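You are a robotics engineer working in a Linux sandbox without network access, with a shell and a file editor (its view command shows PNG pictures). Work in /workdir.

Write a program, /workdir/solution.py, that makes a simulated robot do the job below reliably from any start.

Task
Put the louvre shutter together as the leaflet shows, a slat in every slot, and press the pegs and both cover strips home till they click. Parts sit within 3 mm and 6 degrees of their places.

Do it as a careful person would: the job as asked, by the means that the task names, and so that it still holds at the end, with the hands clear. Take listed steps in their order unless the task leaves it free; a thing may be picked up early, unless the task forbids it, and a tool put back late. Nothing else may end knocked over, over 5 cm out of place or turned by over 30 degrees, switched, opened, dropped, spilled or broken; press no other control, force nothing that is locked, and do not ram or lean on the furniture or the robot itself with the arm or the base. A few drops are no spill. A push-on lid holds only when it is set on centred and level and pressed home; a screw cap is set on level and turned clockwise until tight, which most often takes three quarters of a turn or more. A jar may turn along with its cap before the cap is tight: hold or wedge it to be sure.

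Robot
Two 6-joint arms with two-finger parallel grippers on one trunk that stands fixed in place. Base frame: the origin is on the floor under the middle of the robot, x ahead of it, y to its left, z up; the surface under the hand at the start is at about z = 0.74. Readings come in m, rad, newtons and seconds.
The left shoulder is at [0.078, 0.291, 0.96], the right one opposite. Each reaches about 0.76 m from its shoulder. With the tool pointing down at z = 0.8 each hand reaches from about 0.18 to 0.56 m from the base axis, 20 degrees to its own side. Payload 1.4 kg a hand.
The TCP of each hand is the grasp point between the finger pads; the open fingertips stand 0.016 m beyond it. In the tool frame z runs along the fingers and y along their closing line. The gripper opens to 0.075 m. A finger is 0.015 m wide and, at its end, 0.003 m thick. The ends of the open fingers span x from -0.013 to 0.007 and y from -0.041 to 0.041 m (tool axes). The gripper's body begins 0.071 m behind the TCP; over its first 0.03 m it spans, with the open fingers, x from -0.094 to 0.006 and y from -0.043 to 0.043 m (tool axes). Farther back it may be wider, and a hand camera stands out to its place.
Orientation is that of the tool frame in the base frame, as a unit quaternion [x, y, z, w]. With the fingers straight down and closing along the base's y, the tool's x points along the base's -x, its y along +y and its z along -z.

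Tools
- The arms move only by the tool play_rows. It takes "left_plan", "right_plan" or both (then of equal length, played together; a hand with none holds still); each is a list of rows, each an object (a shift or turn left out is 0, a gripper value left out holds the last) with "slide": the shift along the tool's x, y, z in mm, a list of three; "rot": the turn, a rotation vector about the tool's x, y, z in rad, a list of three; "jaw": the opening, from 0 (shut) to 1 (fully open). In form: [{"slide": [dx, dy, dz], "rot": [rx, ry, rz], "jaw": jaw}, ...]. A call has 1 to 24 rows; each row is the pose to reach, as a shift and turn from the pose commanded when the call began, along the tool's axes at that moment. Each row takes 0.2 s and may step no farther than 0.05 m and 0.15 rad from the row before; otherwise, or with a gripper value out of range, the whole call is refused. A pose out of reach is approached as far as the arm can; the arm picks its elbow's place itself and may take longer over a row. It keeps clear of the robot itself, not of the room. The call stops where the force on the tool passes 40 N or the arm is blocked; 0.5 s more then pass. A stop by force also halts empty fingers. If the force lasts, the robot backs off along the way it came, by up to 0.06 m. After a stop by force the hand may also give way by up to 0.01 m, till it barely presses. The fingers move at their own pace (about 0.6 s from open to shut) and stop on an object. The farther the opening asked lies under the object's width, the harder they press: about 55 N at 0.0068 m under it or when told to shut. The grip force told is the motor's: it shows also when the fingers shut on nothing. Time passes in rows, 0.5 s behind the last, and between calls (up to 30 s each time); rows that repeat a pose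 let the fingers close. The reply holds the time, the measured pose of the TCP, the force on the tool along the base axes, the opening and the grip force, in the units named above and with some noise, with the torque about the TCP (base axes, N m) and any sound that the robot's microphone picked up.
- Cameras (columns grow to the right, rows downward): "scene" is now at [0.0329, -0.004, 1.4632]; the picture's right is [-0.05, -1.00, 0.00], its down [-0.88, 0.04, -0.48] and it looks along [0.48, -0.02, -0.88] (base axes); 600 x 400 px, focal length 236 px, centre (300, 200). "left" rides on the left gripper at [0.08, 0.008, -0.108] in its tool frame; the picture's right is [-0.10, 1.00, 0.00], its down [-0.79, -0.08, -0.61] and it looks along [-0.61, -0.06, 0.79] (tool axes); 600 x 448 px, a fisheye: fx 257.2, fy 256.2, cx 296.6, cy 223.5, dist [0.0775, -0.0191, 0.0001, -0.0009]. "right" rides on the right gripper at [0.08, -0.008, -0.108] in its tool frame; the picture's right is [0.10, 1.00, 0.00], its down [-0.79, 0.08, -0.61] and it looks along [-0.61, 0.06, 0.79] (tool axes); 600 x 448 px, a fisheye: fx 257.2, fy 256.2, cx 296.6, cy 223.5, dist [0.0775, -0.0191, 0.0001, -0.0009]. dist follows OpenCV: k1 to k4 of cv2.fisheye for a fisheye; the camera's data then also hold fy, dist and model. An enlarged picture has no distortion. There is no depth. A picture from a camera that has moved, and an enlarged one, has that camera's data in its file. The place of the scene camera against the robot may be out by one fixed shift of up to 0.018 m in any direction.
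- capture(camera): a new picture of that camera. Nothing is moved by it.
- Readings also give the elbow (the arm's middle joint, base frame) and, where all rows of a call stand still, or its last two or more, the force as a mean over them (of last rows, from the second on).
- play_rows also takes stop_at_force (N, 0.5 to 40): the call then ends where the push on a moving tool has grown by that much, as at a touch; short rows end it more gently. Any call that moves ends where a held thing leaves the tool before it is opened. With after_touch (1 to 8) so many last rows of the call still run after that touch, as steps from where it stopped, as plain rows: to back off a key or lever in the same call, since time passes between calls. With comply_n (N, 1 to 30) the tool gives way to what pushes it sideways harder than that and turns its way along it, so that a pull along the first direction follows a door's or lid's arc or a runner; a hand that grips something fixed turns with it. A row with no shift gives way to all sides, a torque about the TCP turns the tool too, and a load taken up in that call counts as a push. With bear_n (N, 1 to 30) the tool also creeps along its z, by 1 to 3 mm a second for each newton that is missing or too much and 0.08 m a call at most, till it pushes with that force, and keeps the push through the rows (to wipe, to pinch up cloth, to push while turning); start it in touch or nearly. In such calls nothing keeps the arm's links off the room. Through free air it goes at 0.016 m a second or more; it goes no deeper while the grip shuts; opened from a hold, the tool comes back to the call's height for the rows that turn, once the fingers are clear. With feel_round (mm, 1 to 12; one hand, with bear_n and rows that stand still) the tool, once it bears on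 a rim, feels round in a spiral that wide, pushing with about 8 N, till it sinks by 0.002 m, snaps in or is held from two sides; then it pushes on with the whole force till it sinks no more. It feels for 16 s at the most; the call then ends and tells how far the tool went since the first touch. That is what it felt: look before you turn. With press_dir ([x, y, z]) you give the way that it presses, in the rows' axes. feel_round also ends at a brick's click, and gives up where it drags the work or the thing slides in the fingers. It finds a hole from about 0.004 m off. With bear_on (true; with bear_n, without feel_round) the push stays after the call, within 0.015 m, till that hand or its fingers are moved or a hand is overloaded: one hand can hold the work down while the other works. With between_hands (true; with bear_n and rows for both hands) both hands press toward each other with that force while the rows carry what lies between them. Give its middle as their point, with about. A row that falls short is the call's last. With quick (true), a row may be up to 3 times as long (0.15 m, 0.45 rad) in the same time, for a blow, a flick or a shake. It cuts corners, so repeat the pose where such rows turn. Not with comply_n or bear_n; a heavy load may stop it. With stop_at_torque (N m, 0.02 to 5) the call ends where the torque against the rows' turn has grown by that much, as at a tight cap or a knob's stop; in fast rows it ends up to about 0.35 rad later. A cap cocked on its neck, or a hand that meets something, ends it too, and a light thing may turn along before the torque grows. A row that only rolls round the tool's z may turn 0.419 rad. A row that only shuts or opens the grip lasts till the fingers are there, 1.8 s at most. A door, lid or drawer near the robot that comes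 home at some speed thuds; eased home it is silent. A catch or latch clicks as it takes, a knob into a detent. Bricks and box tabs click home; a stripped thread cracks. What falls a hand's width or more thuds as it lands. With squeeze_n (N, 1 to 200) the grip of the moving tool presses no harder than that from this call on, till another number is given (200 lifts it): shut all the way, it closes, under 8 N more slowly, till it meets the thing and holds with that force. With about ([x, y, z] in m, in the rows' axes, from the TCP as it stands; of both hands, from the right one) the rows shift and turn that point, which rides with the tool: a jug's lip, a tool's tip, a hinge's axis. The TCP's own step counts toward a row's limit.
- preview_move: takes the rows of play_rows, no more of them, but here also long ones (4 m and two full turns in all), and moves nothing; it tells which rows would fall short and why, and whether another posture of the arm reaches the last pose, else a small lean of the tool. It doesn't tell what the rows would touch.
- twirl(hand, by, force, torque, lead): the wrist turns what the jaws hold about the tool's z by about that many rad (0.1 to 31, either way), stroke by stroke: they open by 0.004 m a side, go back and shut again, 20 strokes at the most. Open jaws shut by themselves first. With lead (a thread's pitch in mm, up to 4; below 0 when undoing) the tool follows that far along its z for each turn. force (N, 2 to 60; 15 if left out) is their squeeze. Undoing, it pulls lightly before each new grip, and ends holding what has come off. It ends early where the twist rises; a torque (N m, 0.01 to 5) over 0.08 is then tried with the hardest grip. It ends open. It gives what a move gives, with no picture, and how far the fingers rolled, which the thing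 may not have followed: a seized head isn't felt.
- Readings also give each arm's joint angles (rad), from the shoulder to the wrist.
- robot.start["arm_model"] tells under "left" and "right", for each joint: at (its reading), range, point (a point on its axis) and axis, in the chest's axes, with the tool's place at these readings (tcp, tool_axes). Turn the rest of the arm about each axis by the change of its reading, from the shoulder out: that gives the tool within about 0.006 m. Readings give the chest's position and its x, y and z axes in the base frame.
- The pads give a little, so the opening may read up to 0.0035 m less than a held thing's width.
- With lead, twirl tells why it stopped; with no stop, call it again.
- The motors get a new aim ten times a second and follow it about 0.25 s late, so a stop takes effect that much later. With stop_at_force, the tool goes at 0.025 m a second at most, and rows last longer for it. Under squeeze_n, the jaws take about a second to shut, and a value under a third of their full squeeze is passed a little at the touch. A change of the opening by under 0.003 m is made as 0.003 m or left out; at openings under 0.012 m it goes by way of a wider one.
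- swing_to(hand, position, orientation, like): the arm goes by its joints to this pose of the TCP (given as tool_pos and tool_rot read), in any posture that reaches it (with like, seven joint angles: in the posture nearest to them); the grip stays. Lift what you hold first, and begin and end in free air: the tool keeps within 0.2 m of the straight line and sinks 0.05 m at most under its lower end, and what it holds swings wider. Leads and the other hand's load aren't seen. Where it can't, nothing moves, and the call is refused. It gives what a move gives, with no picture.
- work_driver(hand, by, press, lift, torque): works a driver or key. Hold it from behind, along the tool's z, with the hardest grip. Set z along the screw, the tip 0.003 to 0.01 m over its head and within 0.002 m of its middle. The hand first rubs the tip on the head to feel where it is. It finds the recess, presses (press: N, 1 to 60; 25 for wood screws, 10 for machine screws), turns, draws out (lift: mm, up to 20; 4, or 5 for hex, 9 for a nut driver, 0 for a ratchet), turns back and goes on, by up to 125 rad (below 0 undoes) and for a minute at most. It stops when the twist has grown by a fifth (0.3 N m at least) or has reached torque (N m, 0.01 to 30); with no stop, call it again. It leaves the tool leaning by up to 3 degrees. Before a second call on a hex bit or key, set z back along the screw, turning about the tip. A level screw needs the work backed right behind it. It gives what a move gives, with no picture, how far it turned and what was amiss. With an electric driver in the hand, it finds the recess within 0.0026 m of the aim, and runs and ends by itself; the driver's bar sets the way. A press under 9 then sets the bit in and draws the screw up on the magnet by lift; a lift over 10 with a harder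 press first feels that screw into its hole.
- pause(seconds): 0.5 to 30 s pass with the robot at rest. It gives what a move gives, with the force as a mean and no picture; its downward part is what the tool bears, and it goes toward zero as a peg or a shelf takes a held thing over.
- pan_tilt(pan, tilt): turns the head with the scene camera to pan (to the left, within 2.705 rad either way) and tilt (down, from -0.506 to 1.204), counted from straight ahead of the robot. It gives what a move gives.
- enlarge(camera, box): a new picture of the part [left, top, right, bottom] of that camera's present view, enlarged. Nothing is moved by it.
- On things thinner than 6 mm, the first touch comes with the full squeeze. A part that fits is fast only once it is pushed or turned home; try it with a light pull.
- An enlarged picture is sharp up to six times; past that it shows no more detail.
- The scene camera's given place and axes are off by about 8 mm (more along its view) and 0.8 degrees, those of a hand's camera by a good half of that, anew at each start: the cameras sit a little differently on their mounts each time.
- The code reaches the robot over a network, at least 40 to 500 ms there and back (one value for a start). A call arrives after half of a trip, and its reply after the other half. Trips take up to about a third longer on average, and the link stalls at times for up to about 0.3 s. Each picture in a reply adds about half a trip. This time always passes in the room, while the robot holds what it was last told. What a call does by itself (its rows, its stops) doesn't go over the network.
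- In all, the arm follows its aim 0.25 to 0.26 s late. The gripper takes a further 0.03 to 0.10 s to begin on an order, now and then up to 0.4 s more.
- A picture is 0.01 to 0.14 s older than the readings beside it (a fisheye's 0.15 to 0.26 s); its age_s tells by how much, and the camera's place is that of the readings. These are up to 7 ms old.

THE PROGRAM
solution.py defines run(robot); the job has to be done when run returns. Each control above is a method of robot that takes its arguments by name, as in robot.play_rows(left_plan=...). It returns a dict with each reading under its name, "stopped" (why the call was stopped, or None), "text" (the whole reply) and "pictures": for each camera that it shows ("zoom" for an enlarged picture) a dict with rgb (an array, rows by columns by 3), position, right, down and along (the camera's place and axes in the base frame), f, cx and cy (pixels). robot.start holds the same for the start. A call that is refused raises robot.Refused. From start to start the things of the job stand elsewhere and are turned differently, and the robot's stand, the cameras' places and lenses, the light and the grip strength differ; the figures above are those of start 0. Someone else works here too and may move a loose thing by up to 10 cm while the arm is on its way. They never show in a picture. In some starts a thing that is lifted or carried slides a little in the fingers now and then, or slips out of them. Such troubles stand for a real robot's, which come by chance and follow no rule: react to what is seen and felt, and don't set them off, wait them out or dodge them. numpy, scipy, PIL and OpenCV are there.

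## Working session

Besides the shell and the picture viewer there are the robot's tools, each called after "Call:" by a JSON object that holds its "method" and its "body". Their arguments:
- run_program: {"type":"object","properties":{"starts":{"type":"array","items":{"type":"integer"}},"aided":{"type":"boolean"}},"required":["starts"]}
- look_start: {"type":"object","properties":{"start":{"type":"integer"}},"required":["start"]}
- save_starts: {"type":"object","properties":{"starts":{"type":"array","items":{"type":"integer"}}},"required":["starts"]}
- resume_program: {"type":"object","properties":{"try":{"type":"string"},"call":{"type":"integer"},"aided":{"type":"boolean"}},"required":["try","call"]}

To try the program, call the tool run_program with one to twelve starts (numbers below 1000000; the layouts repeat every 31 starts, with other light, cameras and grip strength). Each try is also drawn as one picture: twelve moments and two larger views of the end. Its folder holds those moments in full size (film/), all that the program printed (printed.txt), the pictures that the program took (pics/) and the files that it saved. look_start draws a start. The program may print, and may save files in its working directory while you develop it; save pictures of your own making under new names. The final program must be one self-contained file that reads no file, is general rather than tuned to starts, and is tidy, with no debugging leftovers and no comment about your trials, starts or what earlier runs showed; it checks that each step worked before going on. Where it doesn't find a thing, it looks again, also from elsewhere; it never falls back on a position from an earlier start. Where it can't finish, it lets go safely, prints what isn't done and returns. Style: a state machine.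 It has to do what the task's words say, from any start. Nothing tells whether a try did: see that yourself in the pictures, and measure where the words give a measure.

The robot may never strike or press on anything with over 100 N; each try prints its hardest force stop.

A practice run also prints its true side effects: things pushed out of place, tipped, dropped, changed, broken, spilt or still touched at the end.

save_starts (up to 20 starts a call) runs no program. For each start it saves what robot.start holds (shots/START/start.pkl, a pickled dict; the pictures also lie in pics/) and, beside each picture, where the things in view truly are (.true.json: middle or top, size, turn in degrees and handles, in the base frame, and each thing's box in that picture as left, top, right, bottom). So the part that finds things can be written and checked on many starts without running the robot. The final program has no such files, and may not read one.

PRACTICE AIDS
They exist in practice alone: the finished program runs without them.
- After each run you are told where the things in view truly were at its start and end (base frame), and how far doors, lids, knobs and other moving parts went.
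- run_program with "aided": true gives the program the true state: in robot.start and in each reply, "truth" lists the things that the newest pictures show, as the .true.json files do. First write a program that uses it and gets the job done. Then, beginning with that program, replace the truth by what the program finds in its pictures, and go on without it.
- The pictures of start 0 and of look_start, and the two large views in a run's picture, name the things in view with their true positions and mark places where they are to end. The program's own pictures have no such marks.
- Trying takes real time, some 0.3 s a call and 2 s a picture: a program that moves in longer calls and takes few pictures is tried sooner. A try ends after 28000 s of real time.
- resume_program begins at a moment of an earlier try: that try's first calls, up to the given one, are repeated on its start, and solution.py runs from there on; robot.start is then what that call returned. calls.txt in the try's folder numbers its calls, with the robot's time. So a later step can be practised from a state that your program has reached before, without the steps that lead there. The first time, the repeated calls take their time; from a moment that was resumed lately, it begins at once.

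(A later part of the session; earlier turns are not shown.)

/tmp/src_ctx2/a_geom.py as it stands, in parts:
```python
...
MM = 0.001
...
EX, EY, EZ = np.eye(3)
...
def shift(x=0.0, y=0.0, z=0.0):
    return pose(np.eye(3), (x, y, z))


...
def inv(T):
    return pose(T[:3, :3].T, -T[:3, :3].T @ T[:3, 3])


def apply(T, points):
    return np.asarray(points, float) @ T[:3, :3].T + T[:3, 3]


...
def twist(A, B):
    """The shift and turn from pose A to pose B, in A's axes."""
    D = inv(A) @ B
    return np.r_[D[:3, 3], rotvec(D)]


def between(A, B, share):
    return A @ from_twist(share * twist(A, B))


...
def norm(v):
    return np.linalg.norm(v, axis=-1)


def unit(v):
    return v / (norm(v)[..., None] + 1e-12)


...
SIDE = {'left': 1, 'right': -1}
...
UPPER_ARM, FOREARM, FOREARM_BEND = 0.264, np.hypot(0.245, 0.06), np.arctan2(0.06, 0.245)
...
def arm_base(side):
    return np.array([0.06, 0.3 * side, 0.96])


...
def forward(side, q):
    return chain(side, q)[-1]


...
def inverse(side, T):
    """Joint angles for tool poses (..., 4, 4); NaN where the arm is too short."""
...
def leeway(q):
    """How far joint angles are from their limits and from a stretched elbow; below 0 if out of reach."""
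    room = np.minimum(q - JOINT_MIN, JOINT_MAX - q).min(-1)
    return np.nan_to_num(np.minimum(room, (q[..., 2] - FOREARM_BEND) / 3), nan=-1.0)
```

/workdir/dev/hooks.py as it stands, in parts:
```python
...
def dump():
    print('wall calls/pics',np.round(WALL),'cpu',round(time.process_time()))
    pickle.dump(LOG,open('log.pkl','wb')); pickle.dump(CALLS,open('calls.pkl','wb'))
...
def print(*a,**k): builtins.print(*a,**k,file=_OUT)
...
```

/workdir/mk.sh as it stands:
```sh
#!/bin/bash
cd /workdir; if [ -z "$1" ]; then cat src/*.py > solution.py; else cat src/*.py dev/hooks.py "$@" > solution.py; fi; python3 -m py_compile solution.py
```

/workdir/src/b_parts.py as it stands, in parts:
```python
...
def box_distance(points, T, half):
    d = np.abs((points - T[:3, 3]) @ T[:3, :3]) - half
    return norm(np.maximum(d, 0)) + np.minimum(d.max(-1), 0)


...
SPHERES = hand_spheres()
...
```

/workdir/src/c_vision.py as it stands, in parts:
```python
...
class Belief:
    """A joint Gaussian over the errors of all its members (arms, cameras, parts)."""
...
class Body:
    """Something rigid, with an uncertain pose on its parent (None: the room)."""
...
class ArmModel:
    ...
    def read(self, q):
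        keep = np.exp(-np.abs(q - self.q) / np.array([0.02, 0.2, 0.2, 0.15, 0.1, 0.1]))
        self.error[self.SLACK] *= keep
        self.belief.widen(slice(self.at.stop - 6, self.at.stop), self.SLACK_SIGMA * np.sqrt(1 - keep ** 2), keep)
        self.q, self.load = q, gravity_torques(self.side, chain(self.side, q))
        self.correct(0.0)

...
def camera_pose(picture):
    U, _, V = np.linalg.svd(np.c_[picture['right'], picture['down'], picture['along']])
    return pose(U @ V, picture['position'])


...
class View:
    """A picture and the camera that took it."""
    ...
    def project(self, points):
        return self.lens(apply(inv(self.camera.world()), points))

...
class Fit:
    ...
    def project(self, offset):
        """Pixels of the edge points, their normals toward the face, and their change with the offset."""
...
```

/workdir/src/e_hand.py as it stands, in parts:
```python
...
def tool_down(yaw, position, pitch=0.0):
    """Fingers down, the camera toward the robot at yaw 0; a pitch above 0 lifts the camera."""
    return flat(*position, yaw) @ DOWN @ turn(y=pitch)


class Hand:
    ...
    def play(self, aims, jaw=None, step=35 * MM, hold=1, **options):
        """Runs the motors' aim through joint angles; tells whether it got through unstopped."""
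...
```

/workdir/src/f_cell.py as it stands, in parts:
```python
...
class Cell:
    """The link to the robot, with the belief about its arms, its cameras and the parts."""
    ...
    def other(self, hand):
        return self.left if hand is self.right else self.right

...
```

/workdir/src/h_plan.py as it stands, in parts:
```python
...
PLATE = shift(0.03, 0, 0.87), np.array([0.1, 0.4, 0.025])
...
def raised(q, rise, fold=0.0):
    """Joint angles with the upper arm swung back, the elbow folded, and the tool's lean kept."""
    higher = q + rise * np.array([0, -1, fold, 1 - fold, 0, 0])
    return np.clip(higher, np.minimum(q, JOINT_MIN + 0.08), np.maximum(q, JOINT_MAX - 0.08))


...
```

View /workdir/runs/026_start6/film.png

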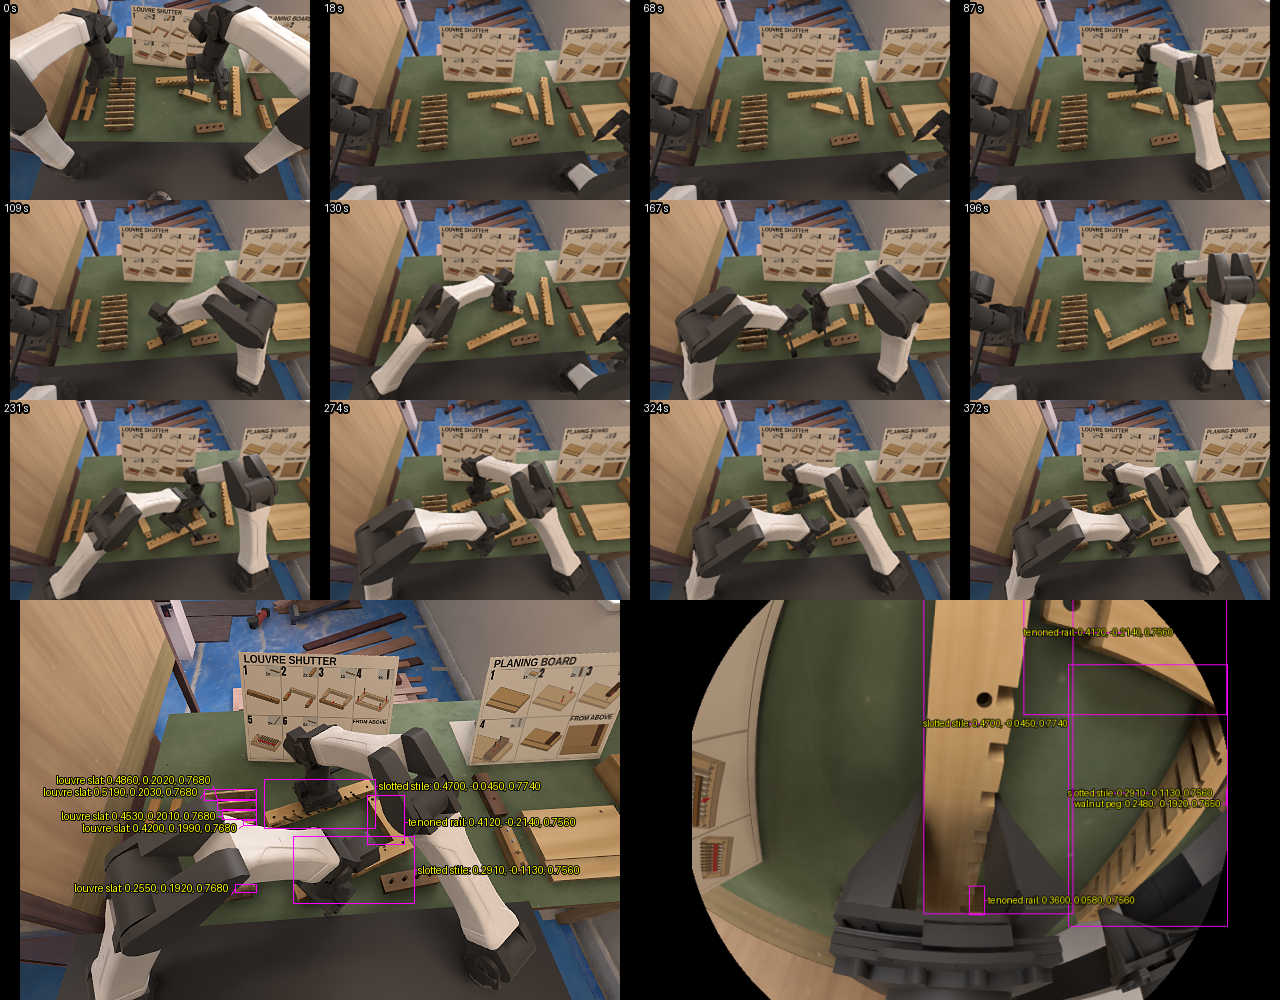

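```bash
cd /workdir; cat > dev/p0.py <<'E'
import re
def preview(c,h,poses):
    o=forward(h.side,h.aim); rows=[]
    for T in poses:
        d=twist(o,T); rows.append({'slide':(d[:3]/MM).tolist(),'rot':d[3:].tolist()})
    try: return c.robot.preview_move(**{h.name+'_plan':rows})['text']
    except c.robot.Refused as e: return 'REFUSED '+str(e)
def run(robot):
    rng=np.random.default_rng(int(abs(robot.start['left_tool_pos'][0])*1e4)); R=[]
    try:
        c=Cell(robot); h=c.left; A=forward(1,h.aim); P=forward(1,h.rest)
        h.play([inverse(1,between(A,P,t)) for t in np.linspace(.1,1,10)]); c.right.play([c.right.rest])
        t0=time.time()
        # body
        n=0
        while n<60:
            h=c.hands[n%2]
            T1=tool_down(rng.uniform(-np.pi,np.pi),(0.12,rng.uniform(-.15,.3)*h.side,rng.uniform(.76,.86)),rng.choice([0,0,-.25,-.5,-.7,.25]))
            poses=[shift(x)@T1 for x in np.linspace(.23,0,24)]
            q=inverse(h.side,np.array(poses)); ok=leeway(q)>.03
            if not ok[:10].all(): continue
            poses=poses[:np.argmin(np.r_[ok,False])]
            txt=preview(c,h,poses); n+=1
            R.append(dict(kind='body',h=h.name,poses=poses,txt=txt,other=c.other(h).aim.copy()))
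            if n<4: print(txt)
        print('body',time.time()-t0)
        for k in range(6):
            o=c.hands[k%2]; h=c.other(o)
            while True:
                T=tool_down(rng.uniform(-np.pi,np.pi),(rng.uniform(.28,.45),rng.uniform(-.08,.1)*o.side,.87),rng.choice([0,0,-.25,-.5]))
                q=inverse(o.side,T)
                if leeway(q)>.15: break
            o.play([raised(q,.2),q],jaw=0.)
            print('other at',np.round(o.aim-o.arm.q,3))
            n=0
            for tries in range(2000):
                if n>=25: break
                a=rng.uniform(-1.3,1.3); u=np.array([np.sin(a),np.cos(a)*h.side,0])
                T1=tool_down(rng.uniform(-np.pi,np.pi),T[:3,3]+u*.04+(0,0,rng.uniform(-.025,.01)),rng.choice([0,0,-.25,-.5,.25]))
                poses=[shift(*u*x)@T1 for x in np.linspace(.23,0,24)]
                q=inverse(h.side,np.array(poses)); ok=leeway(q)>.03
                if ok.sum()<16: continue
                poses=[p for p,f in zip(poses,ok) if f]
                txt=preview(c,h,poses); n+=1
                R.append(dict(kind='arm',h=h.name,poses=poses,txt=txt,other=o.aim.copy(),oq=o.arm.q.copy()))
                if n<2: print(txt)
            o.play([raised(o.aim,.2),o.rest],jaw=.075)
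    except Exception: print(traceback.format_exc())
    pickle.dump(R,open('prev.pkl','wb')); dump()
E
echo "RESUME=None; UNTIL=19" > /tmp/cfg.py; ./mk.sh /tmp/cfg.py dev/p0.py
```

```text
(no output)
```

Call:
{"method": "run_program", "body": {"starts": [6,8], "aided": true}}

```text
start 6: the program ran to its end; ended at 106 s after 228 calls; force stops 0; side effects: none; picture: runs/027_start6/film.png
truly, at the start (base frame, m): slotted stile middle [0.527, -0.131, 0.756], turned -86.0 degrees; slotted stile middle [0.467, -0.409, 0.756], turned -11.0 degrees; tenoned rail middle [0.426, -0.183, 0.756], turned -19.0 degrees; tenoned rail middle [0.435, -0.322, 0.756], turned -89.0 degrees; louvre slat middle [0.255, 0.192, 0.768], turned 2.0 degrees; louvre slat middle [0.288, 0.194, 0.768], turned 2.0 degrees; louvre slat middle [0.321, 0.195, 0.768], turned 2.0 degrees; louvre slat middle [0.354, 0.196, 0.768], turned 2.0 degrees; louvre slat middle [0.387, 0.198, 0.768], turned 2.0 degrees; louvre slat middle [0.42, 0.199, 0.768], turned 2.0 degrees; louvre slat middle [0.453, 0.201, 0.768], turned 2.0 degrees; louvre slat middle [0.486, 0.202, 0.768], turned 2.0 degrees; louvre slat middle [0.519, 0.203, 0.768], turned 2.0 degrees; walnut peg middle [0.248, -0.192, 0.765], turned 96.0 degrees; walnut peg middle [0.251, -0.224, 0.765], turned 96.0 degrees; walnut peg middle [0.255, -0.256, 0.765], turned 96.0 degrees
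truly, at the end (base frame, m): slotted stile middle [0.527, -0.131, 0.756], turned -86.0 degrees; slotted stile middle [0.467, -0.409, 0.756], turned -11.0 degrees; tenoned rail middle [0.426, -0.183, 0.756], turned -19.0 degrees; tenoned rail middle [0.435, -0.322, 0.756], turned -89.0 degrees; louvre slat middle [0.255, 0.192, 0.768], turned 2.0 degrees; louvre slat middle [0.288, 0.194, 0.768], turned 2.0 degrees; louvre slat middle [0.321, 0.195, 0.768], turned 2.0 degrees; louvre slat middle [0.354, 0.196, 0.768], turned 2.0 degrees; louvre slat middle [0.387, 0.198, 0.768], turned 2.0 degrees; louvre slat middle [0.42, 0.199, 0.768], turned 2.0 degrees; louvre slat middle [0.453, 0.201, 0.768], turned 2.0 degrees; louvre slat middle [0.486, 0.202, 0.768], turned 2.0 degrees; louvre slat middle [0.519, 0.203, 0.768], turned 2.0 degrees; walnut peg middle [0.248, -0.192, 0.765], turned 96.0 degrees; walnut peg middle [0.251, -0.224, 0.765], turned 96.0 degrees; walnut peg middle [0.255, -0.256, 0.765], turned 96.0 degrees

start 8: the program ran to its end; ended at 120 s after 230 calls; force stops 0; side effects: none; picture: runs/027_start8/film.png
truly, at the start (base frame, m): slotted stile middle [0.567, -0.046, 0.756], turned -98.0 degrees; slotted stile middle [0.47, -0.457, 0.756], turned -2.0 degrees; tenoned rail middle [0.405, -0.145, 0.756], turned -147.0 degrees; tenoned rail middle [0.564, -0.324, 0.756], turned 64.0 degrees; louvre slat middle [0.303, 0.205, 0.768], turned 0.0 degrees; louvre slat middle [0.336, 0.205, 0.768], turned 0.0 degrees; louvre slat middle [0.369, 0.205, 0.768], turned 0.0 degrees; louvre slat middle [0.402, 0.206, 0.768], turned 0.0 degrees; louvre slat middle [0.435, 0.206, 0.768], turned 0.0 degrees; louvre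 slat middle [0.468, 0.206, 0.768], turned 0.0 degrees; louvre slat middle [0.501, 0.206, 0.768], turned 0.0 degrees; louvre slat middle [0.534, 0.206, 0.768], turned 0.0 degrees; louvre slat middle [0.567, 0.207, 0.768], turned 0.0 degrees; walnut peg middle [0.268, -0.279, 0.765], turned 111.0 degrees; walnut peg middle [0.279, -0.309, 0.765], turned 111.0 degrees; walnut peg middle [0.291, -0.339, 0.765], turned 111.0 degrees
truly, at the end (base frame, m): slotted stile middle [0.567, -0.046, 0.756], turned -98.0 degrees; slotted stile middle [0.47, -0.457, 0.756], turned -2.0 degrees; tenoned rail middle [0.405, -0.145, 0.756], turned -147.0 degrees; tenoned rail middle [0.564, -0.324, 0.756], turned 64.0 degrees; louvre slat middle [0.303, 0.205, 0.768], turned 0.0 degrees; louvre slat middle [0.336, 0.205, 0.768], turned 0.0 degrees; louvre slat middle [0.369, 0.205, 0.768], turned 0.0 degrees; louvre slat middle [0.402, 0.206, 0.768], turned 0.0 degrees; louvre slat middle [0.435, 0.206, 0.768], turned 0.0 degrees; louvre slat middle [0.468, 0.206, 0.768], turned 0.0 degrees; louvre slat middle [0.501, 0.206, 0.768], turned 0.0 degrees; louvre slat middle [0.534, 0.206, 0.768], turned 0.0 degrees; louvre slat middle [0.567, 0.207, 0.768], turned 0.0 degrees; walnut peg middle [0.268, -0.279, 0.765], turned 111.0 degrees; walnut peg middle [0.279, -0.309, 0.765], turned 111.0 degrees; walnut peg middle [0.291, -0.339, 0.765], turned 111.0 degrees
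```

```bash
cd /workdir; cut -c1-330 runs/027_start6/out.txt | head -40; python3 - <<'E'
import pickle,re,collections
C=collections.Counter()
for s in (6,8):
    for r in pickle.load(open(f'runs/027_start{s}/prev.pkl','rb')):
        m=re.search(r'\(row (\d+): ([^;)]*)',r['txt'])
        C[r['kind'],m.group(2)[:60] if m else r['txt'][:60]]+=1
print(C)
E
```

```text
left hand would fall short: row 6, 7, 8, 9, 10, 11, 12, 13, 14, 15, 16, 17 (row 6: the arm would meet the robot's body; short by 0.006 m and 0.0 rad; no clear posture reaches the last pose from here)
right hand would fall short: row 14, 15, 16, 17, 18, 19, 20, 21, 22, 23, 24 (row 14: the arm would meet the robot's body; short by 0.013 m and 0.0 rad; no clear posture reaches the last pose from here)
left hand would fall short: row 15, 16, 17, 18, 19, 20, 21, 22 (row 15: the arm would meet the robot's body; short by 0.013 m and 0.0 rad; no clear posture reaches the last pose from here)
body 41.15613055229187
other at [-0.004  0.005  0.001 -0.006 -0.009 -0.009]
right hand would fall short: row 19, 20, 21, 22, 23 (row 19: the arm would meet the other arm; short by 0.008 m and 0.0 rad; no clear posture reaches the last pose from here; it does with the tool turned by [0.506, 0.14, 0.0] rad about the base axes)
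other at [ 0.     0.004  0.005 -0.014  0.004 -0.004]
left hand would fall short: row 15, 16, 17, 18, 19, 20, 21, 22, 23, 24 (row 15: the arm would meet the other arm; short by 0.009 m and 0.0 rad; no clear posture reaches the last pose from here; it does with the tool turned by [-0.14, -0.506, 0.0] rad about the base axes)
other at [-0.002  0.01  -0.003 -0.002  0.004 -0.001]
right hand would fall short: row 1, 2, 3, 4, 5, 6, 7, 8, 9, 10, 11, 12, 13, 14, 15, 16, 17, 18, 19, 20, 21, 22, 23, 24 (row 1: the arm would meet the robot's body; short by 0.166 m and 1.431 rad; no clear posture reaches the last pose from here; it does with the tool turned by [0.454, 0.192, 0.175] rad about the base axes)
other at [ 0.002  0.009 -0.002 -0.004  0.004 -0.001]
left hand would fall short: row 1, 2, 3, 4, 5, 6, 7, 8, 9, 10, 11, 12, 13, 14, 15, 16, 17, 18, 19, 20, 21, 22, 23, 24 (row 1: the arm would meet the robot's body; short by 0.246 m and 1.798 rad; no clear posture reaches the last pose from here)
other at [-0.004 -0.002  0.009 -0.012  0.002 -0.007]
right hand would fall short: row 1, 2, 3, 4, 5, 6, 7, 8, 9, 10, 11, 12, 13, 14, 15, 16, 17, 18, 19, 20, 21, 22, 23, 24 (row 1: the arm would meet the robot's body; short by 0.238 m and 0.297 rad; no clear posture reaches the last pose from here; it does with the tool turned by [0.436, 0.297, 0.0] rad about the base axes)
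other at [ 0.004  0.009 -0.    -0.005  0.007  0.006]
left hand would fall short: row 13, 14, 15, 16, 17, 18, 19, 20, 21, 22, 23, 24 (row 13: the arm would meet the other arm; short by 0.007 m and 0.0 rad; no clear posture reaches the last pose from here; it does with the tool turned by [-0.244, -0.454, 0.0] rad about the base axes)
wall calls/pics [83.  0.] cpu 5
Counter({('arm', 'the arm would meet the other arm'): 191, ('body', "the arm would meet the robot's body"): 116, ('arm', "the arm would meet the robot's body"): 96, ('arm', 'joint 6 at its end (1 is at the shoulder'): 10, ('arm', 'every row is in reach'): 3, ('body', 'joint 6 at its end (1 is at the shoulder'): 2, ('body', 'joint 4 at its end (1 is at the shoulder'): 1, ('body', 'every row is in reach'): 1})
```

```bash
cd /workdir; cat > dev/t20.py <<'E'
import pickle,re,sys,glob
exec(''.join(open(f).read() for f in sorted(glob.glob('src/*.py'))))
np.set_printoptions(precision=3,suppress=True,linewidth=170)
def sph(side,T,opening):
    q=inverse(side,T)[None]; T=T[None]
    local = SPHERES[:, :3] + np.outer(SPHERES[:, 4], EY) / 2*opening
    hand = apply(T[0],local)
    out = np.stack([np.cos(q[:, 0]), -side * np.sin(q[:, 0]), 0 * q[:, 0]], -1)
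    upper, fore = (out * np.sin(a)[:, None] + EZ * np.cos(a)[:, None] for a in (q[:, 1], q[:, 1] + q[:, 2] - FOREARM_BEND))
    elbow = arm_base(side) + 0.02 * out + UPPER_ARM * upper
    arm = np.stack([elbow - 0.09 * upper] + [elbow + FOREARM * fore * k / 3 for k in range(4)], 1)
    return np.vstack([hand,arm[0]]), np.r_[SPHERES[:, 3], [0.062] * 5]
D=[]
for s in (6,8):
    for r in pickle.load(open(f'runs/027_start{s}/prev.pkl','rb')):
        m=re.search(r'\(row (\d+): ([^;)]*)',r['txt'])
        if m and int(m.group(1))>1 and 'meet' in m.group(2): r['k']=int(m.group(1))-1; r['why']=m.group(2); D.append(r)
if __name__=='__main__':
  for r in [r for r in D if r['kind']=='body'][:50]:
    side=SIDE[r['h']]; T=between(r['poses'][r['k']-1],r['poses'][r['k']],.5); c,rad=sph(side,T,.075)
    g=box_distance(c,*PLATE)-rad; i=g.argmin(); j=(c[:,0]-rad).argmin()
    print(r['h'][0],T[:3,3],'gap %.3f'%g.min(),i,c[i],'| minx %.3f'%(c[j,0]-rad[j]),j,c[j])
  print()
  G=[]
  for r in [r for r in D if r['kind']=='arm']:
    side=SIDE[r['h']]; T=between(r['poses'][r['k']-1],r['poses'][r['k']],.5); c,rad=sph(side,T,.075); c2,rad2=sph(-side,forward(-side,r['other']),0)
    g=norm(c[:,None]-c2)-rad[:,None]-rad2; i,j=np.unravel_index(g.argmin(),g.shape); G.append((g.min(),i,j,'body' in r['why'],(box_distance(c,*PLATE)-rad).min()))
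  G=np.array(G); print(len(G),np.percentile(G[G[:,3]==0,0],[0,5,25,50,75,95,100])); print(G[G[:,3]==1])
  print(G[G[:,3]==0][np.argsort(-G[G[:,3]==0,0])[:15]])
E
python3 dev/t20.py
```

```text
l [0.305 0.24  0.771] gap 0.029 28 [0.186 0.186 0.834] | minx 0.042 32 [0.104 0.284 1.132]
r [ 0.225 -0.012  0.786] gap 0.035 25 [0.192 0.083 0.852] | minx 0.055 32 [ 0.117 -0.167  1.082]
l [0.215 0.277 0.772] gap 0.020 28 [0.178 0.201 0.89 ] | minx 0.029 32 [0.091 0.303 1.134]
l [ 0.195 -0.096  0.841] gap -0.046 28 [ 0.057 -0.07   0.877] | minx 0.015 32 [0.077 0.198 1.113]
r [0.235 0.025 0.769] gap 0.015 28 [ 0.171 -0.09   0.832] | minx 0.043 32 [ 0.105 -0.216  1.117]
l [0.175 0.104 0.838] gap 0.027 22 [0.159 0.05  0.878] | minx 0.023 32 [0.085 0.268 1.133]
r [0.195 0.038 0.813] gap 0.027 22 [ 0.158 -0.004  0.854] | minx 0.054 32 [ 0.116 -0.219  1.115]
l [ 0.225 -0.071  0.8  ] gap 0.039 22 [ 0.171 -0.085  0.84 ] | minx 0.058 32 [0.12  0.163 1.076]
r [ 0.205 -0.088  0.805] gap 0.032 22 [ 0.163 -0.126  0.845] | minx 0.044 32 [ 0.106 -0.266  1.13 ]
l [ 0.245 -0.095  0.801] gap 0.007 28 [0.165 0.009 0.864] | minx 0.043 32 [0.105 0.198 1.108]
r [ 0.205 -0.085  0.79 ] gap 0.020 28 [ 0.168 -0.123  0.925] | minx 0.069 32 [ 0.131 -0.205  1.103]
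l [ 0.195 -0.123  0.808] gap 0.025 28 [ 0.152 -0.155  0.943] | minx 0.064 32 [0.126 0.178 1.087]
r [0.185 0.041 0.799] gap -0.030 28 [0.073 0.039 0.893] | minx 0.035 32 [ 0.097 -0.201  1.111]
l [ 0.205 -0.003  0.848] gap 0.009 18 [0.141 0.028 0.888] | minx 0.024 32 [0.086 0.221 1.122]
l [0.195 0.014 0.827] gap 0.022 28 [ 0.129 -0.04   0.945] | minx 0.038 32 [0.1   0.239 1.126]
r [ 0.195 -0.054  0.847] gap -0.014 28 [ 0.082 -0.121  0.909] | minx 0.001 33 [ 0.063 -0.293  1.224]
l [ 0.205 -0.019  0.847] gap 0.018 28 [0.129 0.063 0.941] | minx 0.031 32 [0.093 0.227 1.123]
r [0.215 0.051 0.84 ] gap 0.025 19 [0.156 0.091 0.88 ] | minx 0.045 32 [ 0.107 -0.179  1.095]
l [ 0.215 -0.069  0.783] gap -0.000 28 [ 0.157 -0.007  0.901] | minx 0.061 32 [0.123 0.164 1.076]
r [0.235 0.01  0.783] gap 0.031 28 [ 0.189 -0.113  0.846] | minx 0.040 32 [ 0.102 -0.229  1.122]
l [ 0.245 -0.142  0.79 ] gap 0.044 24 [ 0.201 -0.182  0.894] | minx 0.059 32 [0.121 0.154 1.066]
r [ 0.185 -0.117  0.85 ] gap -0.010 28 [ 0.058 -0.151  0.913] | minx -0.024 33 [ 0.038 -0.345  1.214]
l [ 0.185 -0.072  0.842] gap -0.046 28 [ 0.044 -0.074  0.877] | minx 0.012 32 [0.074 0.197 1.113]
r [ 0.175 -0.145  0.856] gap -0.031 28 [ 0.034 -0.142  0.892] | minx -0.021 33 [ 0.041 -0.37   1.207]
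l [ 0.215 -0.067  0.837] gap 0.016 18 [ 0.148 -0.09   0.877] | minx 0.042 32 [0.104 0.173 1.091]
r [ 0.215 -0.294  0.771] gap 0.031 28 [ 0.188 -0.34   0.906] | minx 0.066 32 [ 0.128 -0.273  1.126]
l [ 0.195 -0.03   0.799] gap -0.006 28 [ 0.122 -0.074  0.917] | minx 0.050 32 [0.112 0.208 1.111]
r [0.235 0.062 0.8  ] gap 0.036 25 [0.193 0.105 0.904] | minx 0.050 32 [ 0.112 -0.191  1.101]
l [0.275 0.3   0.764] gap 0.025 28 [0.183 0.236 0.858] | minx 0.047 32 [0.109 0.3   1.132]
r [0.205 0.112 0.854] gap 0.003 28 [ 0.161 -0.022  0.89 ] | minx 0.024 32 [ 0.086 -0.226  1.124]
l [0.185 0.014 0.833] gap 0.028 28 [ 0.104 -0.013  0.951] | minx 0.038 32 [0.1   0.234 1.124]
r [0.185 0.076 0.803] gap -0.002 28 [0.104 0.103 0.921] | minx 0.051 32 [ 0.113 -0.186  1.098]
l [0.295 0.031 0.815] gap 0.021 28 [0.179 0.111 0.85 ] | minx 0.032 32 [0.094 0.255 1.13 ]
r [ 0.195 -0.18   0.817] gap 0.012 28 [ 0.126 -0.13   0.935] | minx 0.003 33 [ 0.065 -0.297  1.224]
l [0.215 0.213 0.824] gap 0.027 22 [0.159 0.21  0.864] | minx 0.008 33 [0.07  0.292 1.224]
r [ 0.205 -0.26   0.77 ] gap -0.024 28 [ 0.134 -0.307  0.888] | minx 0.039 32 [ 0.101 -0.286  1.132]
l [ 0.215 -0.121  0.811] gap 0.006 24 [ 0.156 -0.113  0.915] | minx 0.048 32 [0.11  0.163 1.08 ]
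r [ 0.215 -0.183  0.784] gap -0.046 28 [ 0.104 -0.195  0.877] | minx 0.014 32 [ 0.076 -0.288  1.134]
l [0.225 0.243 0.808] gap 0.036 22 [0.167 0.263 0.84 ] | minx -0.032 33 [0.03  0.303 1.219]
r [ 0.225 -0.026  0.808] gap 0.003 28 [ 0.161 -0.117  0.901] | minx 0.038 32 [ 0.1   -0.234  1.124]
l [ 0.215 -0.064  0.807] gap 0.018 28 [ 0.164 -0.132  0.925] | minx 0.053 32 [0.115 0.201 1.107]
r [ 0.225 -0.299  0.781] gap 0.033 28 [ 0.19  -0.405  0.874] | minx -0.001 33 [ 0.061 -0.3    1.223]
l [ 0.225 -0.009  0.789] gap -0.006 28 [ 0.152 -0.093  0.883] | minx 0.050 32 [0.112 0.204 1.11 ]
r [0.305 0.08  0.773] gap 0.018 28 [0.175 0.095 0.836] | minx 0.065 32 [ 0.127 -0.174  1.083]
l [0.215 0.076 0.795] gap 0.027 18 [0.159 0.081 0.853] | minx 0.029 32 [0.091 0.272 1.133]
l [ 0.215 -0.058  0.837] gap 0.023 18 [ 0.154 -0.08   0.887] | minx 0.039 32 [0.101 0.204 1.112]
l [0.275 0.244 0.788] gap 0.045 24 [0.202 0.206 0.876] | minx 0.031 32 [0.093 0.284 1.133]
l [0.185 0.098 0.826] gap 0.033 17 [0.165 0.141 0.847] | minx 0.044 32 [0.106 0.261 1.129]
r [0.225 0.092 0.814] gap 0.036 19 [0.168 0.134 0.854] | minx 0.052 32 [ 0.114 -0.155  1.07 ]
l [0.175 0.146 0.855] gap 0.030 23 [0.162 0.201 0.895] | minx -0.002 33 [0.06  0.3   1.223]

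187 [-0.059 -0.045 -0.021 -0.005  0.008  0.02   0.033]
[[ 0.069 36.    35.     1.     0.015]]
[[ 0.033 25.    27.     0.     0.105]
 [ 0.028 28.    25.     0.     0.156]
 [ 0.027 36.    36.     0.     0.06 ]
 [ 0.026 25.    27.     0.     0.122]
 [ 0.023 28.    28.     0.     0.056]
 [ 0.023 24.    25.     0.     0.082]
 [ 0.022 24.    24.     0.     0.082]
 [ 0.021 25.    26.     0.     0.162]
 [ 0.021 36.    36.     0.     0.117]
 [ 0.021 24.    27.     0.     0.052]
 [ 0.02  24.    25.     0.     0.099]
 [ 0.019 36.    36.     0.     0.101]
 [ 0.019 25.    26.     0.     0.126]
 [ 0.018 36.    36.     0.     0.123]
 [ 0.018 36.    36.     0.     0.122]]
```

```bash
cd /workdir; cat > dev/t21.py <<'E'
exec(open('dev/t20.py').read().split("if __name__")[0])
from scipy.optimize import differential_evolution, least_squares
B=[r for r in D if r['kind']=='body']
C=[];
for r in B:
    side=SIDE[r['h']]; P=r['poses']; k=r['k']
    T=between(P[k-1],P[k],.5); c,rad=sph(side,T,.075); u=unit(P[0][:3,3]-P[-1][:3,3])
    C.append([c+u*d for d in (0,.02,.04,.06,.09)])
C=np.array(C)
grp=np.r_[[0]*24,[1]*4,2,3,4,4,[5]*5]
def gaps(p):
    x0,z0,y0,rb,zb=p[:5]
    d=np.stack([C[...,0]-x0,np.abs(C[...,1])-y0,C[...,2]-z0],-1)
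    g=norm(np.maximum(d,0))+np.minimum(d.max(-1),0)
    d=np.stack([np.hypot(C[...,0]-.06,np.abs(C[...,1])-.3)-rb,C[...,2]-zb],-1)
    g2=norm(np.maximum(d,0))+np.minimum(d.max(-1),0); g2[...,32:]=1
    return np.minimum(g,g2)-rad-np.r_[p[5:10],0][grp]
def cost(p):
    g=gaps(p).min(-1)
    return np.log1p((g[:,0]/.004)**2).sum()+np.log1p((np.minimum(g[:,1:],0)/.004)**2).sum()
res=differential_evolution(cost,[(.05,.2),(.7,.95),(.2,.6),(0,.12),(.85,1.05)]+[(-.03,.05)]*5,seed=0,maxiter=150,popsize=10,tol=1e-3)
print(res.x,res.fun); g=gaps(res.x)[:,0]; print(np.percentile(g.min(-1),[0,5,25,50,75,95,100])); print(np.bincount(g.argmin(-1)))
for i in np.argsort(-np.abs(g.min(-1)))[:12]: print(B[i]['h'],g[i].min().round(3),g[i].argmin(),C[i,0,g[i].argmin()],C[i,0,28],C[i,0,0])
E
python3 dev/t21.py
```

```text
[ 0.178  0.869  0.308  0.078  0.951 -0.013 -0.009 -0.03  -0.013 -0.006] 58.68402470253915
[-0.013 -0.006 -0.002 -0.     0.003  0.008  0.015]
[ 2  0  0  0  3  8  3  0  0  0  5  7  2  2  1  0  4  5  3  3  0  0 11 13  5  1  3  9 17]
left 0.015 18 [ 0.181 -0.154  0.84 ] [ 0.282 -0.037  0.883] [ 0.205 -0.137  0.776]
left 0.014 28 [0.19  0.078 0.849] [0.19  0.078 0.849] [0.304 0.173 0.775]
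left -0.013 26 [0.183 0.009 0.87 ] [0.09  0.047 0.9  ] [ 0.176 -0.002  0.766]
left 0.012 28 [0.126 0.242 0.943] [0.126 0.242 0.943] [0.224 0.237 0.809]
right -0.012 4 [ 0.155 -0.029  0.771] [0.112 0.011 0.92 ] [ 0.165 -0.029  0.768]
left 0.01 28 [0.186 0.186 0.834] [0.186 0.186 0.834] [0.332 0.21  0.759]
left 0.009 24 [ 0.205 -0.153  0.865] [ 0.273 -0.001  0.854] [ 0.205 -0.107  0.747]
right 0.008 28 [0.184 0.004 0.796] [0.184 0.004 0.796] [ 0.282 -0.123  0.751]
right -0.008 23 [ 0.158 -0.012  0.849] [ 0.125 -0.103  0.927] [ 0.221 -0.084  0.793]
left 0.008 24 [0.202 0.206 0.876] [0.332 0.307 0.906] [0.243 0.267 0.772]
left 0.008 28 [0.183 0.236 0.858] [0.183 0.236 0.858] [0.304 0.272 0.75 ]
right -0.008 27 [0.188 0.057 0.871] [ 0.17  -0.039  0.832] [0.276 0.081 0.788]
```

```bash
cd /workdir; cat > dev/t22.py <<'E'
import pickle,glob
exec(''.join(open(f).read() for f in sorted(glob.glob('src/*.py'))))
np.set_printoptions(precision=3,suppress=True,linewidth=170)
best=[]
for d in glob.glob('runs/02[56]_start*')+glob.glob('runs/01*_start*'):
    try: L=pickle.load(open(d+'/log.pkl','rb'))
    except Exception as e: continue
    for l in L:
        if not isinstance(l,dict) or 'pic' not in l: continue
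        p=l['pic']
        if l.get('cam')!='scene' and l.get('box') is None and p.get('model')=='fisheye': best.append((p['along'][0],d,l['n'] if 'n' in l else 0,p))
best.sort(key=lambda b:b[0])
ims=[]
L=pickle.load(open('runs/026_start6/log.pkl','rb'))
for p in [b[3] for b in best[:1]]+[best[4][3],best[8][3],L[0]['pic']]:
    v=View(p,Body(Belief(),camera_pose(p),np.zeros(6))); im=np.ascontiguousarray(p['rgb']).copy(); im=np.uint8(255*(im/255)**.6)
    for (x,z),col in (((.13,.895),(255,0,0)),((.178,.869),(0,255,0)),((.16,.85),(0,128,255))):
        pts=np.array([(x,y,z) for y in np.linspace(-.35,.35,30)]); ok=apply(inv(camera_pose(p)),pts)[:,2]>0
        for u in v.project(pts)[ok]: cv2.circle(im,(int(u[0]),int(u[1])),2,col,-1)
    ims.append(cv2.resize(im,(600,448))); print(p['position'],p['along'])
cv2.imwrite('/tmp/v.png',np.vstack([np.hstack(ims[:2]),np.hstack(ims[2:])])[...,::-1])
E
python3 dev/t22.py
```

```text
[0.31  0.046 0.937] [-0.478 -0.343 -0.808]
[ 0.496 -0.142  0.931] [-0.29   0.558 -0.777]
[ 0.504 -0.143  0.931] [-0.267  0.567 -0.779]
[ 0.039 -0.007  1.469] [ 0.538 -0.042 -0.842]
```

View /tmp/v.png

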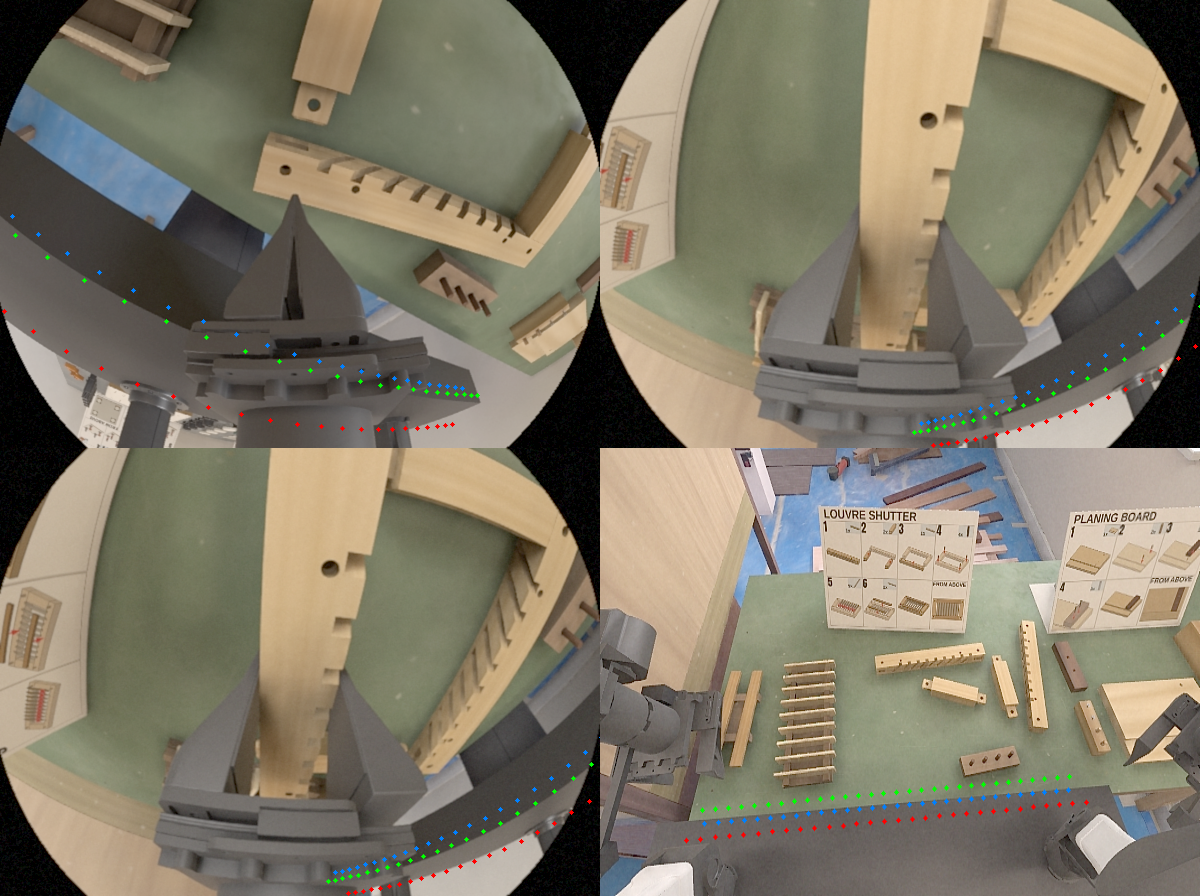

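```bash
cd /workdir; cat > dev/t21.py <<'E'
exec(open('dev/t20.py').read().split("if __name__")[0])
B=[r for r in D if r['kind']=='body']
BODY=[(shift(0.035,0,0.82),np.array([0.14,0.38,0.05]))]+[(shift(0.06,s*0.3,0.9),np.array([0.065,0.065,0.05])) for s in (-1,1)]
G=[]
for r in B:
    side=SIDE[r['h']]; P=r['poses']; k=r['k']
    c,rad=sph(side,between(P[k-1],P[k],.5),.075)
    G.append(min((box_distance(c,*b)-rad).min() for b in BODY))
print(np.percentile(G,[0,5,25,50,75,95,100]))
C=pickle.load(open('runs/026_start6/calls.pkl','rb'))
for c in C:
    if 64<c['n']<72: print(c['n'],[ (k,len(v)) for k,v in c['a'].items() if 'plan' in k],c['r']['time'],[l[:100] for l in c['r']['text'].splitlines() if 'reach' in l], np.round([r['slide'] for r in c['a']['left_plan']],1).tolist())
T=forward(1,np.array([0.931,0.55,2.057,0.352,2.1,1.218])); c,rad=sph(1,T,.036); print([(box_distance(c,*b)-rad).min() for b in BODY]); c2,r2=sph(-1,forward(-1,np.array([0.615,0.451,2.096,0.569,1.571,0.63])),0); print((norm(c[:,None]-c2)-rad[:,None]-r2).min())
for a,b in (([0.73,0.482,2.191,0.017,1.873,0.693],[0.713,0.493,2.025,0.613,1.573,1.136]),([0.789,0.437,2.265,0.023,1.951,0.634],[0.793,0.388,2.18,0.514,1.555,1.574])):
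    c,rad=sph(1,forward(1,np.array(a)),.036); c2,r2=sph(-1,forward(-1,np.array(b)),0); print((norm(c[:,None]-c2)-rad[:,None]-r2).min())
E
python3 dev/t21.py
```

```text
[-0.034 -0.029 -0.017 -0.013 -0.009 -0.006  0.005]
65 [('left_plan', 4)] 167.0 [] [[2.1, 0.0, -1.6], [4.2, 0.1, -3.2], [6.3, 0.2, -4.8], [6.3, 0.2, -4.8]]
66 [('left_plan', 4)] 168.5 [] [[1.8, 0.1, -0.8], [3.7, 0.3, -1.6], [5.5, 0.5, -2.4], [5.5, 0.5, -2.4]]
67 [('left_plan', 3)] 169.5 ['left hand out of reach, approached as far as the arm can: row 2 (row 2: the arm would meet the robot'] [[1.9, -0.3, -1.7], [3.8, -0.6, -3.3], [3.8, -0.6, -3.3]]
68 [('left_plan', 5)] 170.6 ['left hand out of reach, approached as far as the arm can: row 2 (row 2: the arm would meet the robot'] [[2.3, 0.4, -0.6], [4.6, 0.9, -1.2], [6.8, 1.3, -1.7], [9.1, 1.8, -2.4], [9.1, 1.8, -2.4]]
69 [('left_plan', 5)] 171.7 ['left hand out of reach, approached as far as the arm can: row 2 (row 2: the arm would meet the robot'] [[2.3, 0.4, -0.6], [4.6, 0.9, -1.1], [6.8, 1.3, -1.7], [9.1, 1.8, -2.3], [9.1, 1.8, -2.3]]
70 [('left_plan', 5)] 172.8 ['left hand out of reach, approached as far as the arm can: row 2 (row 2: the arm would meet the robot'] [[2.3, 0.4, -0.5], [4.5, 0.9, -1.0], [6.8, 1.4, -1.6], [9.1, 1.9, -2.2], [9.1, 1.9, -2.2]]
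[np.float64(-0.014595027278784537), np.float64(0.21047356977970547), np.float64(0.09815322283971342)]
0.03309567222977913
0.03323936431091491
0.03418621049790502
```

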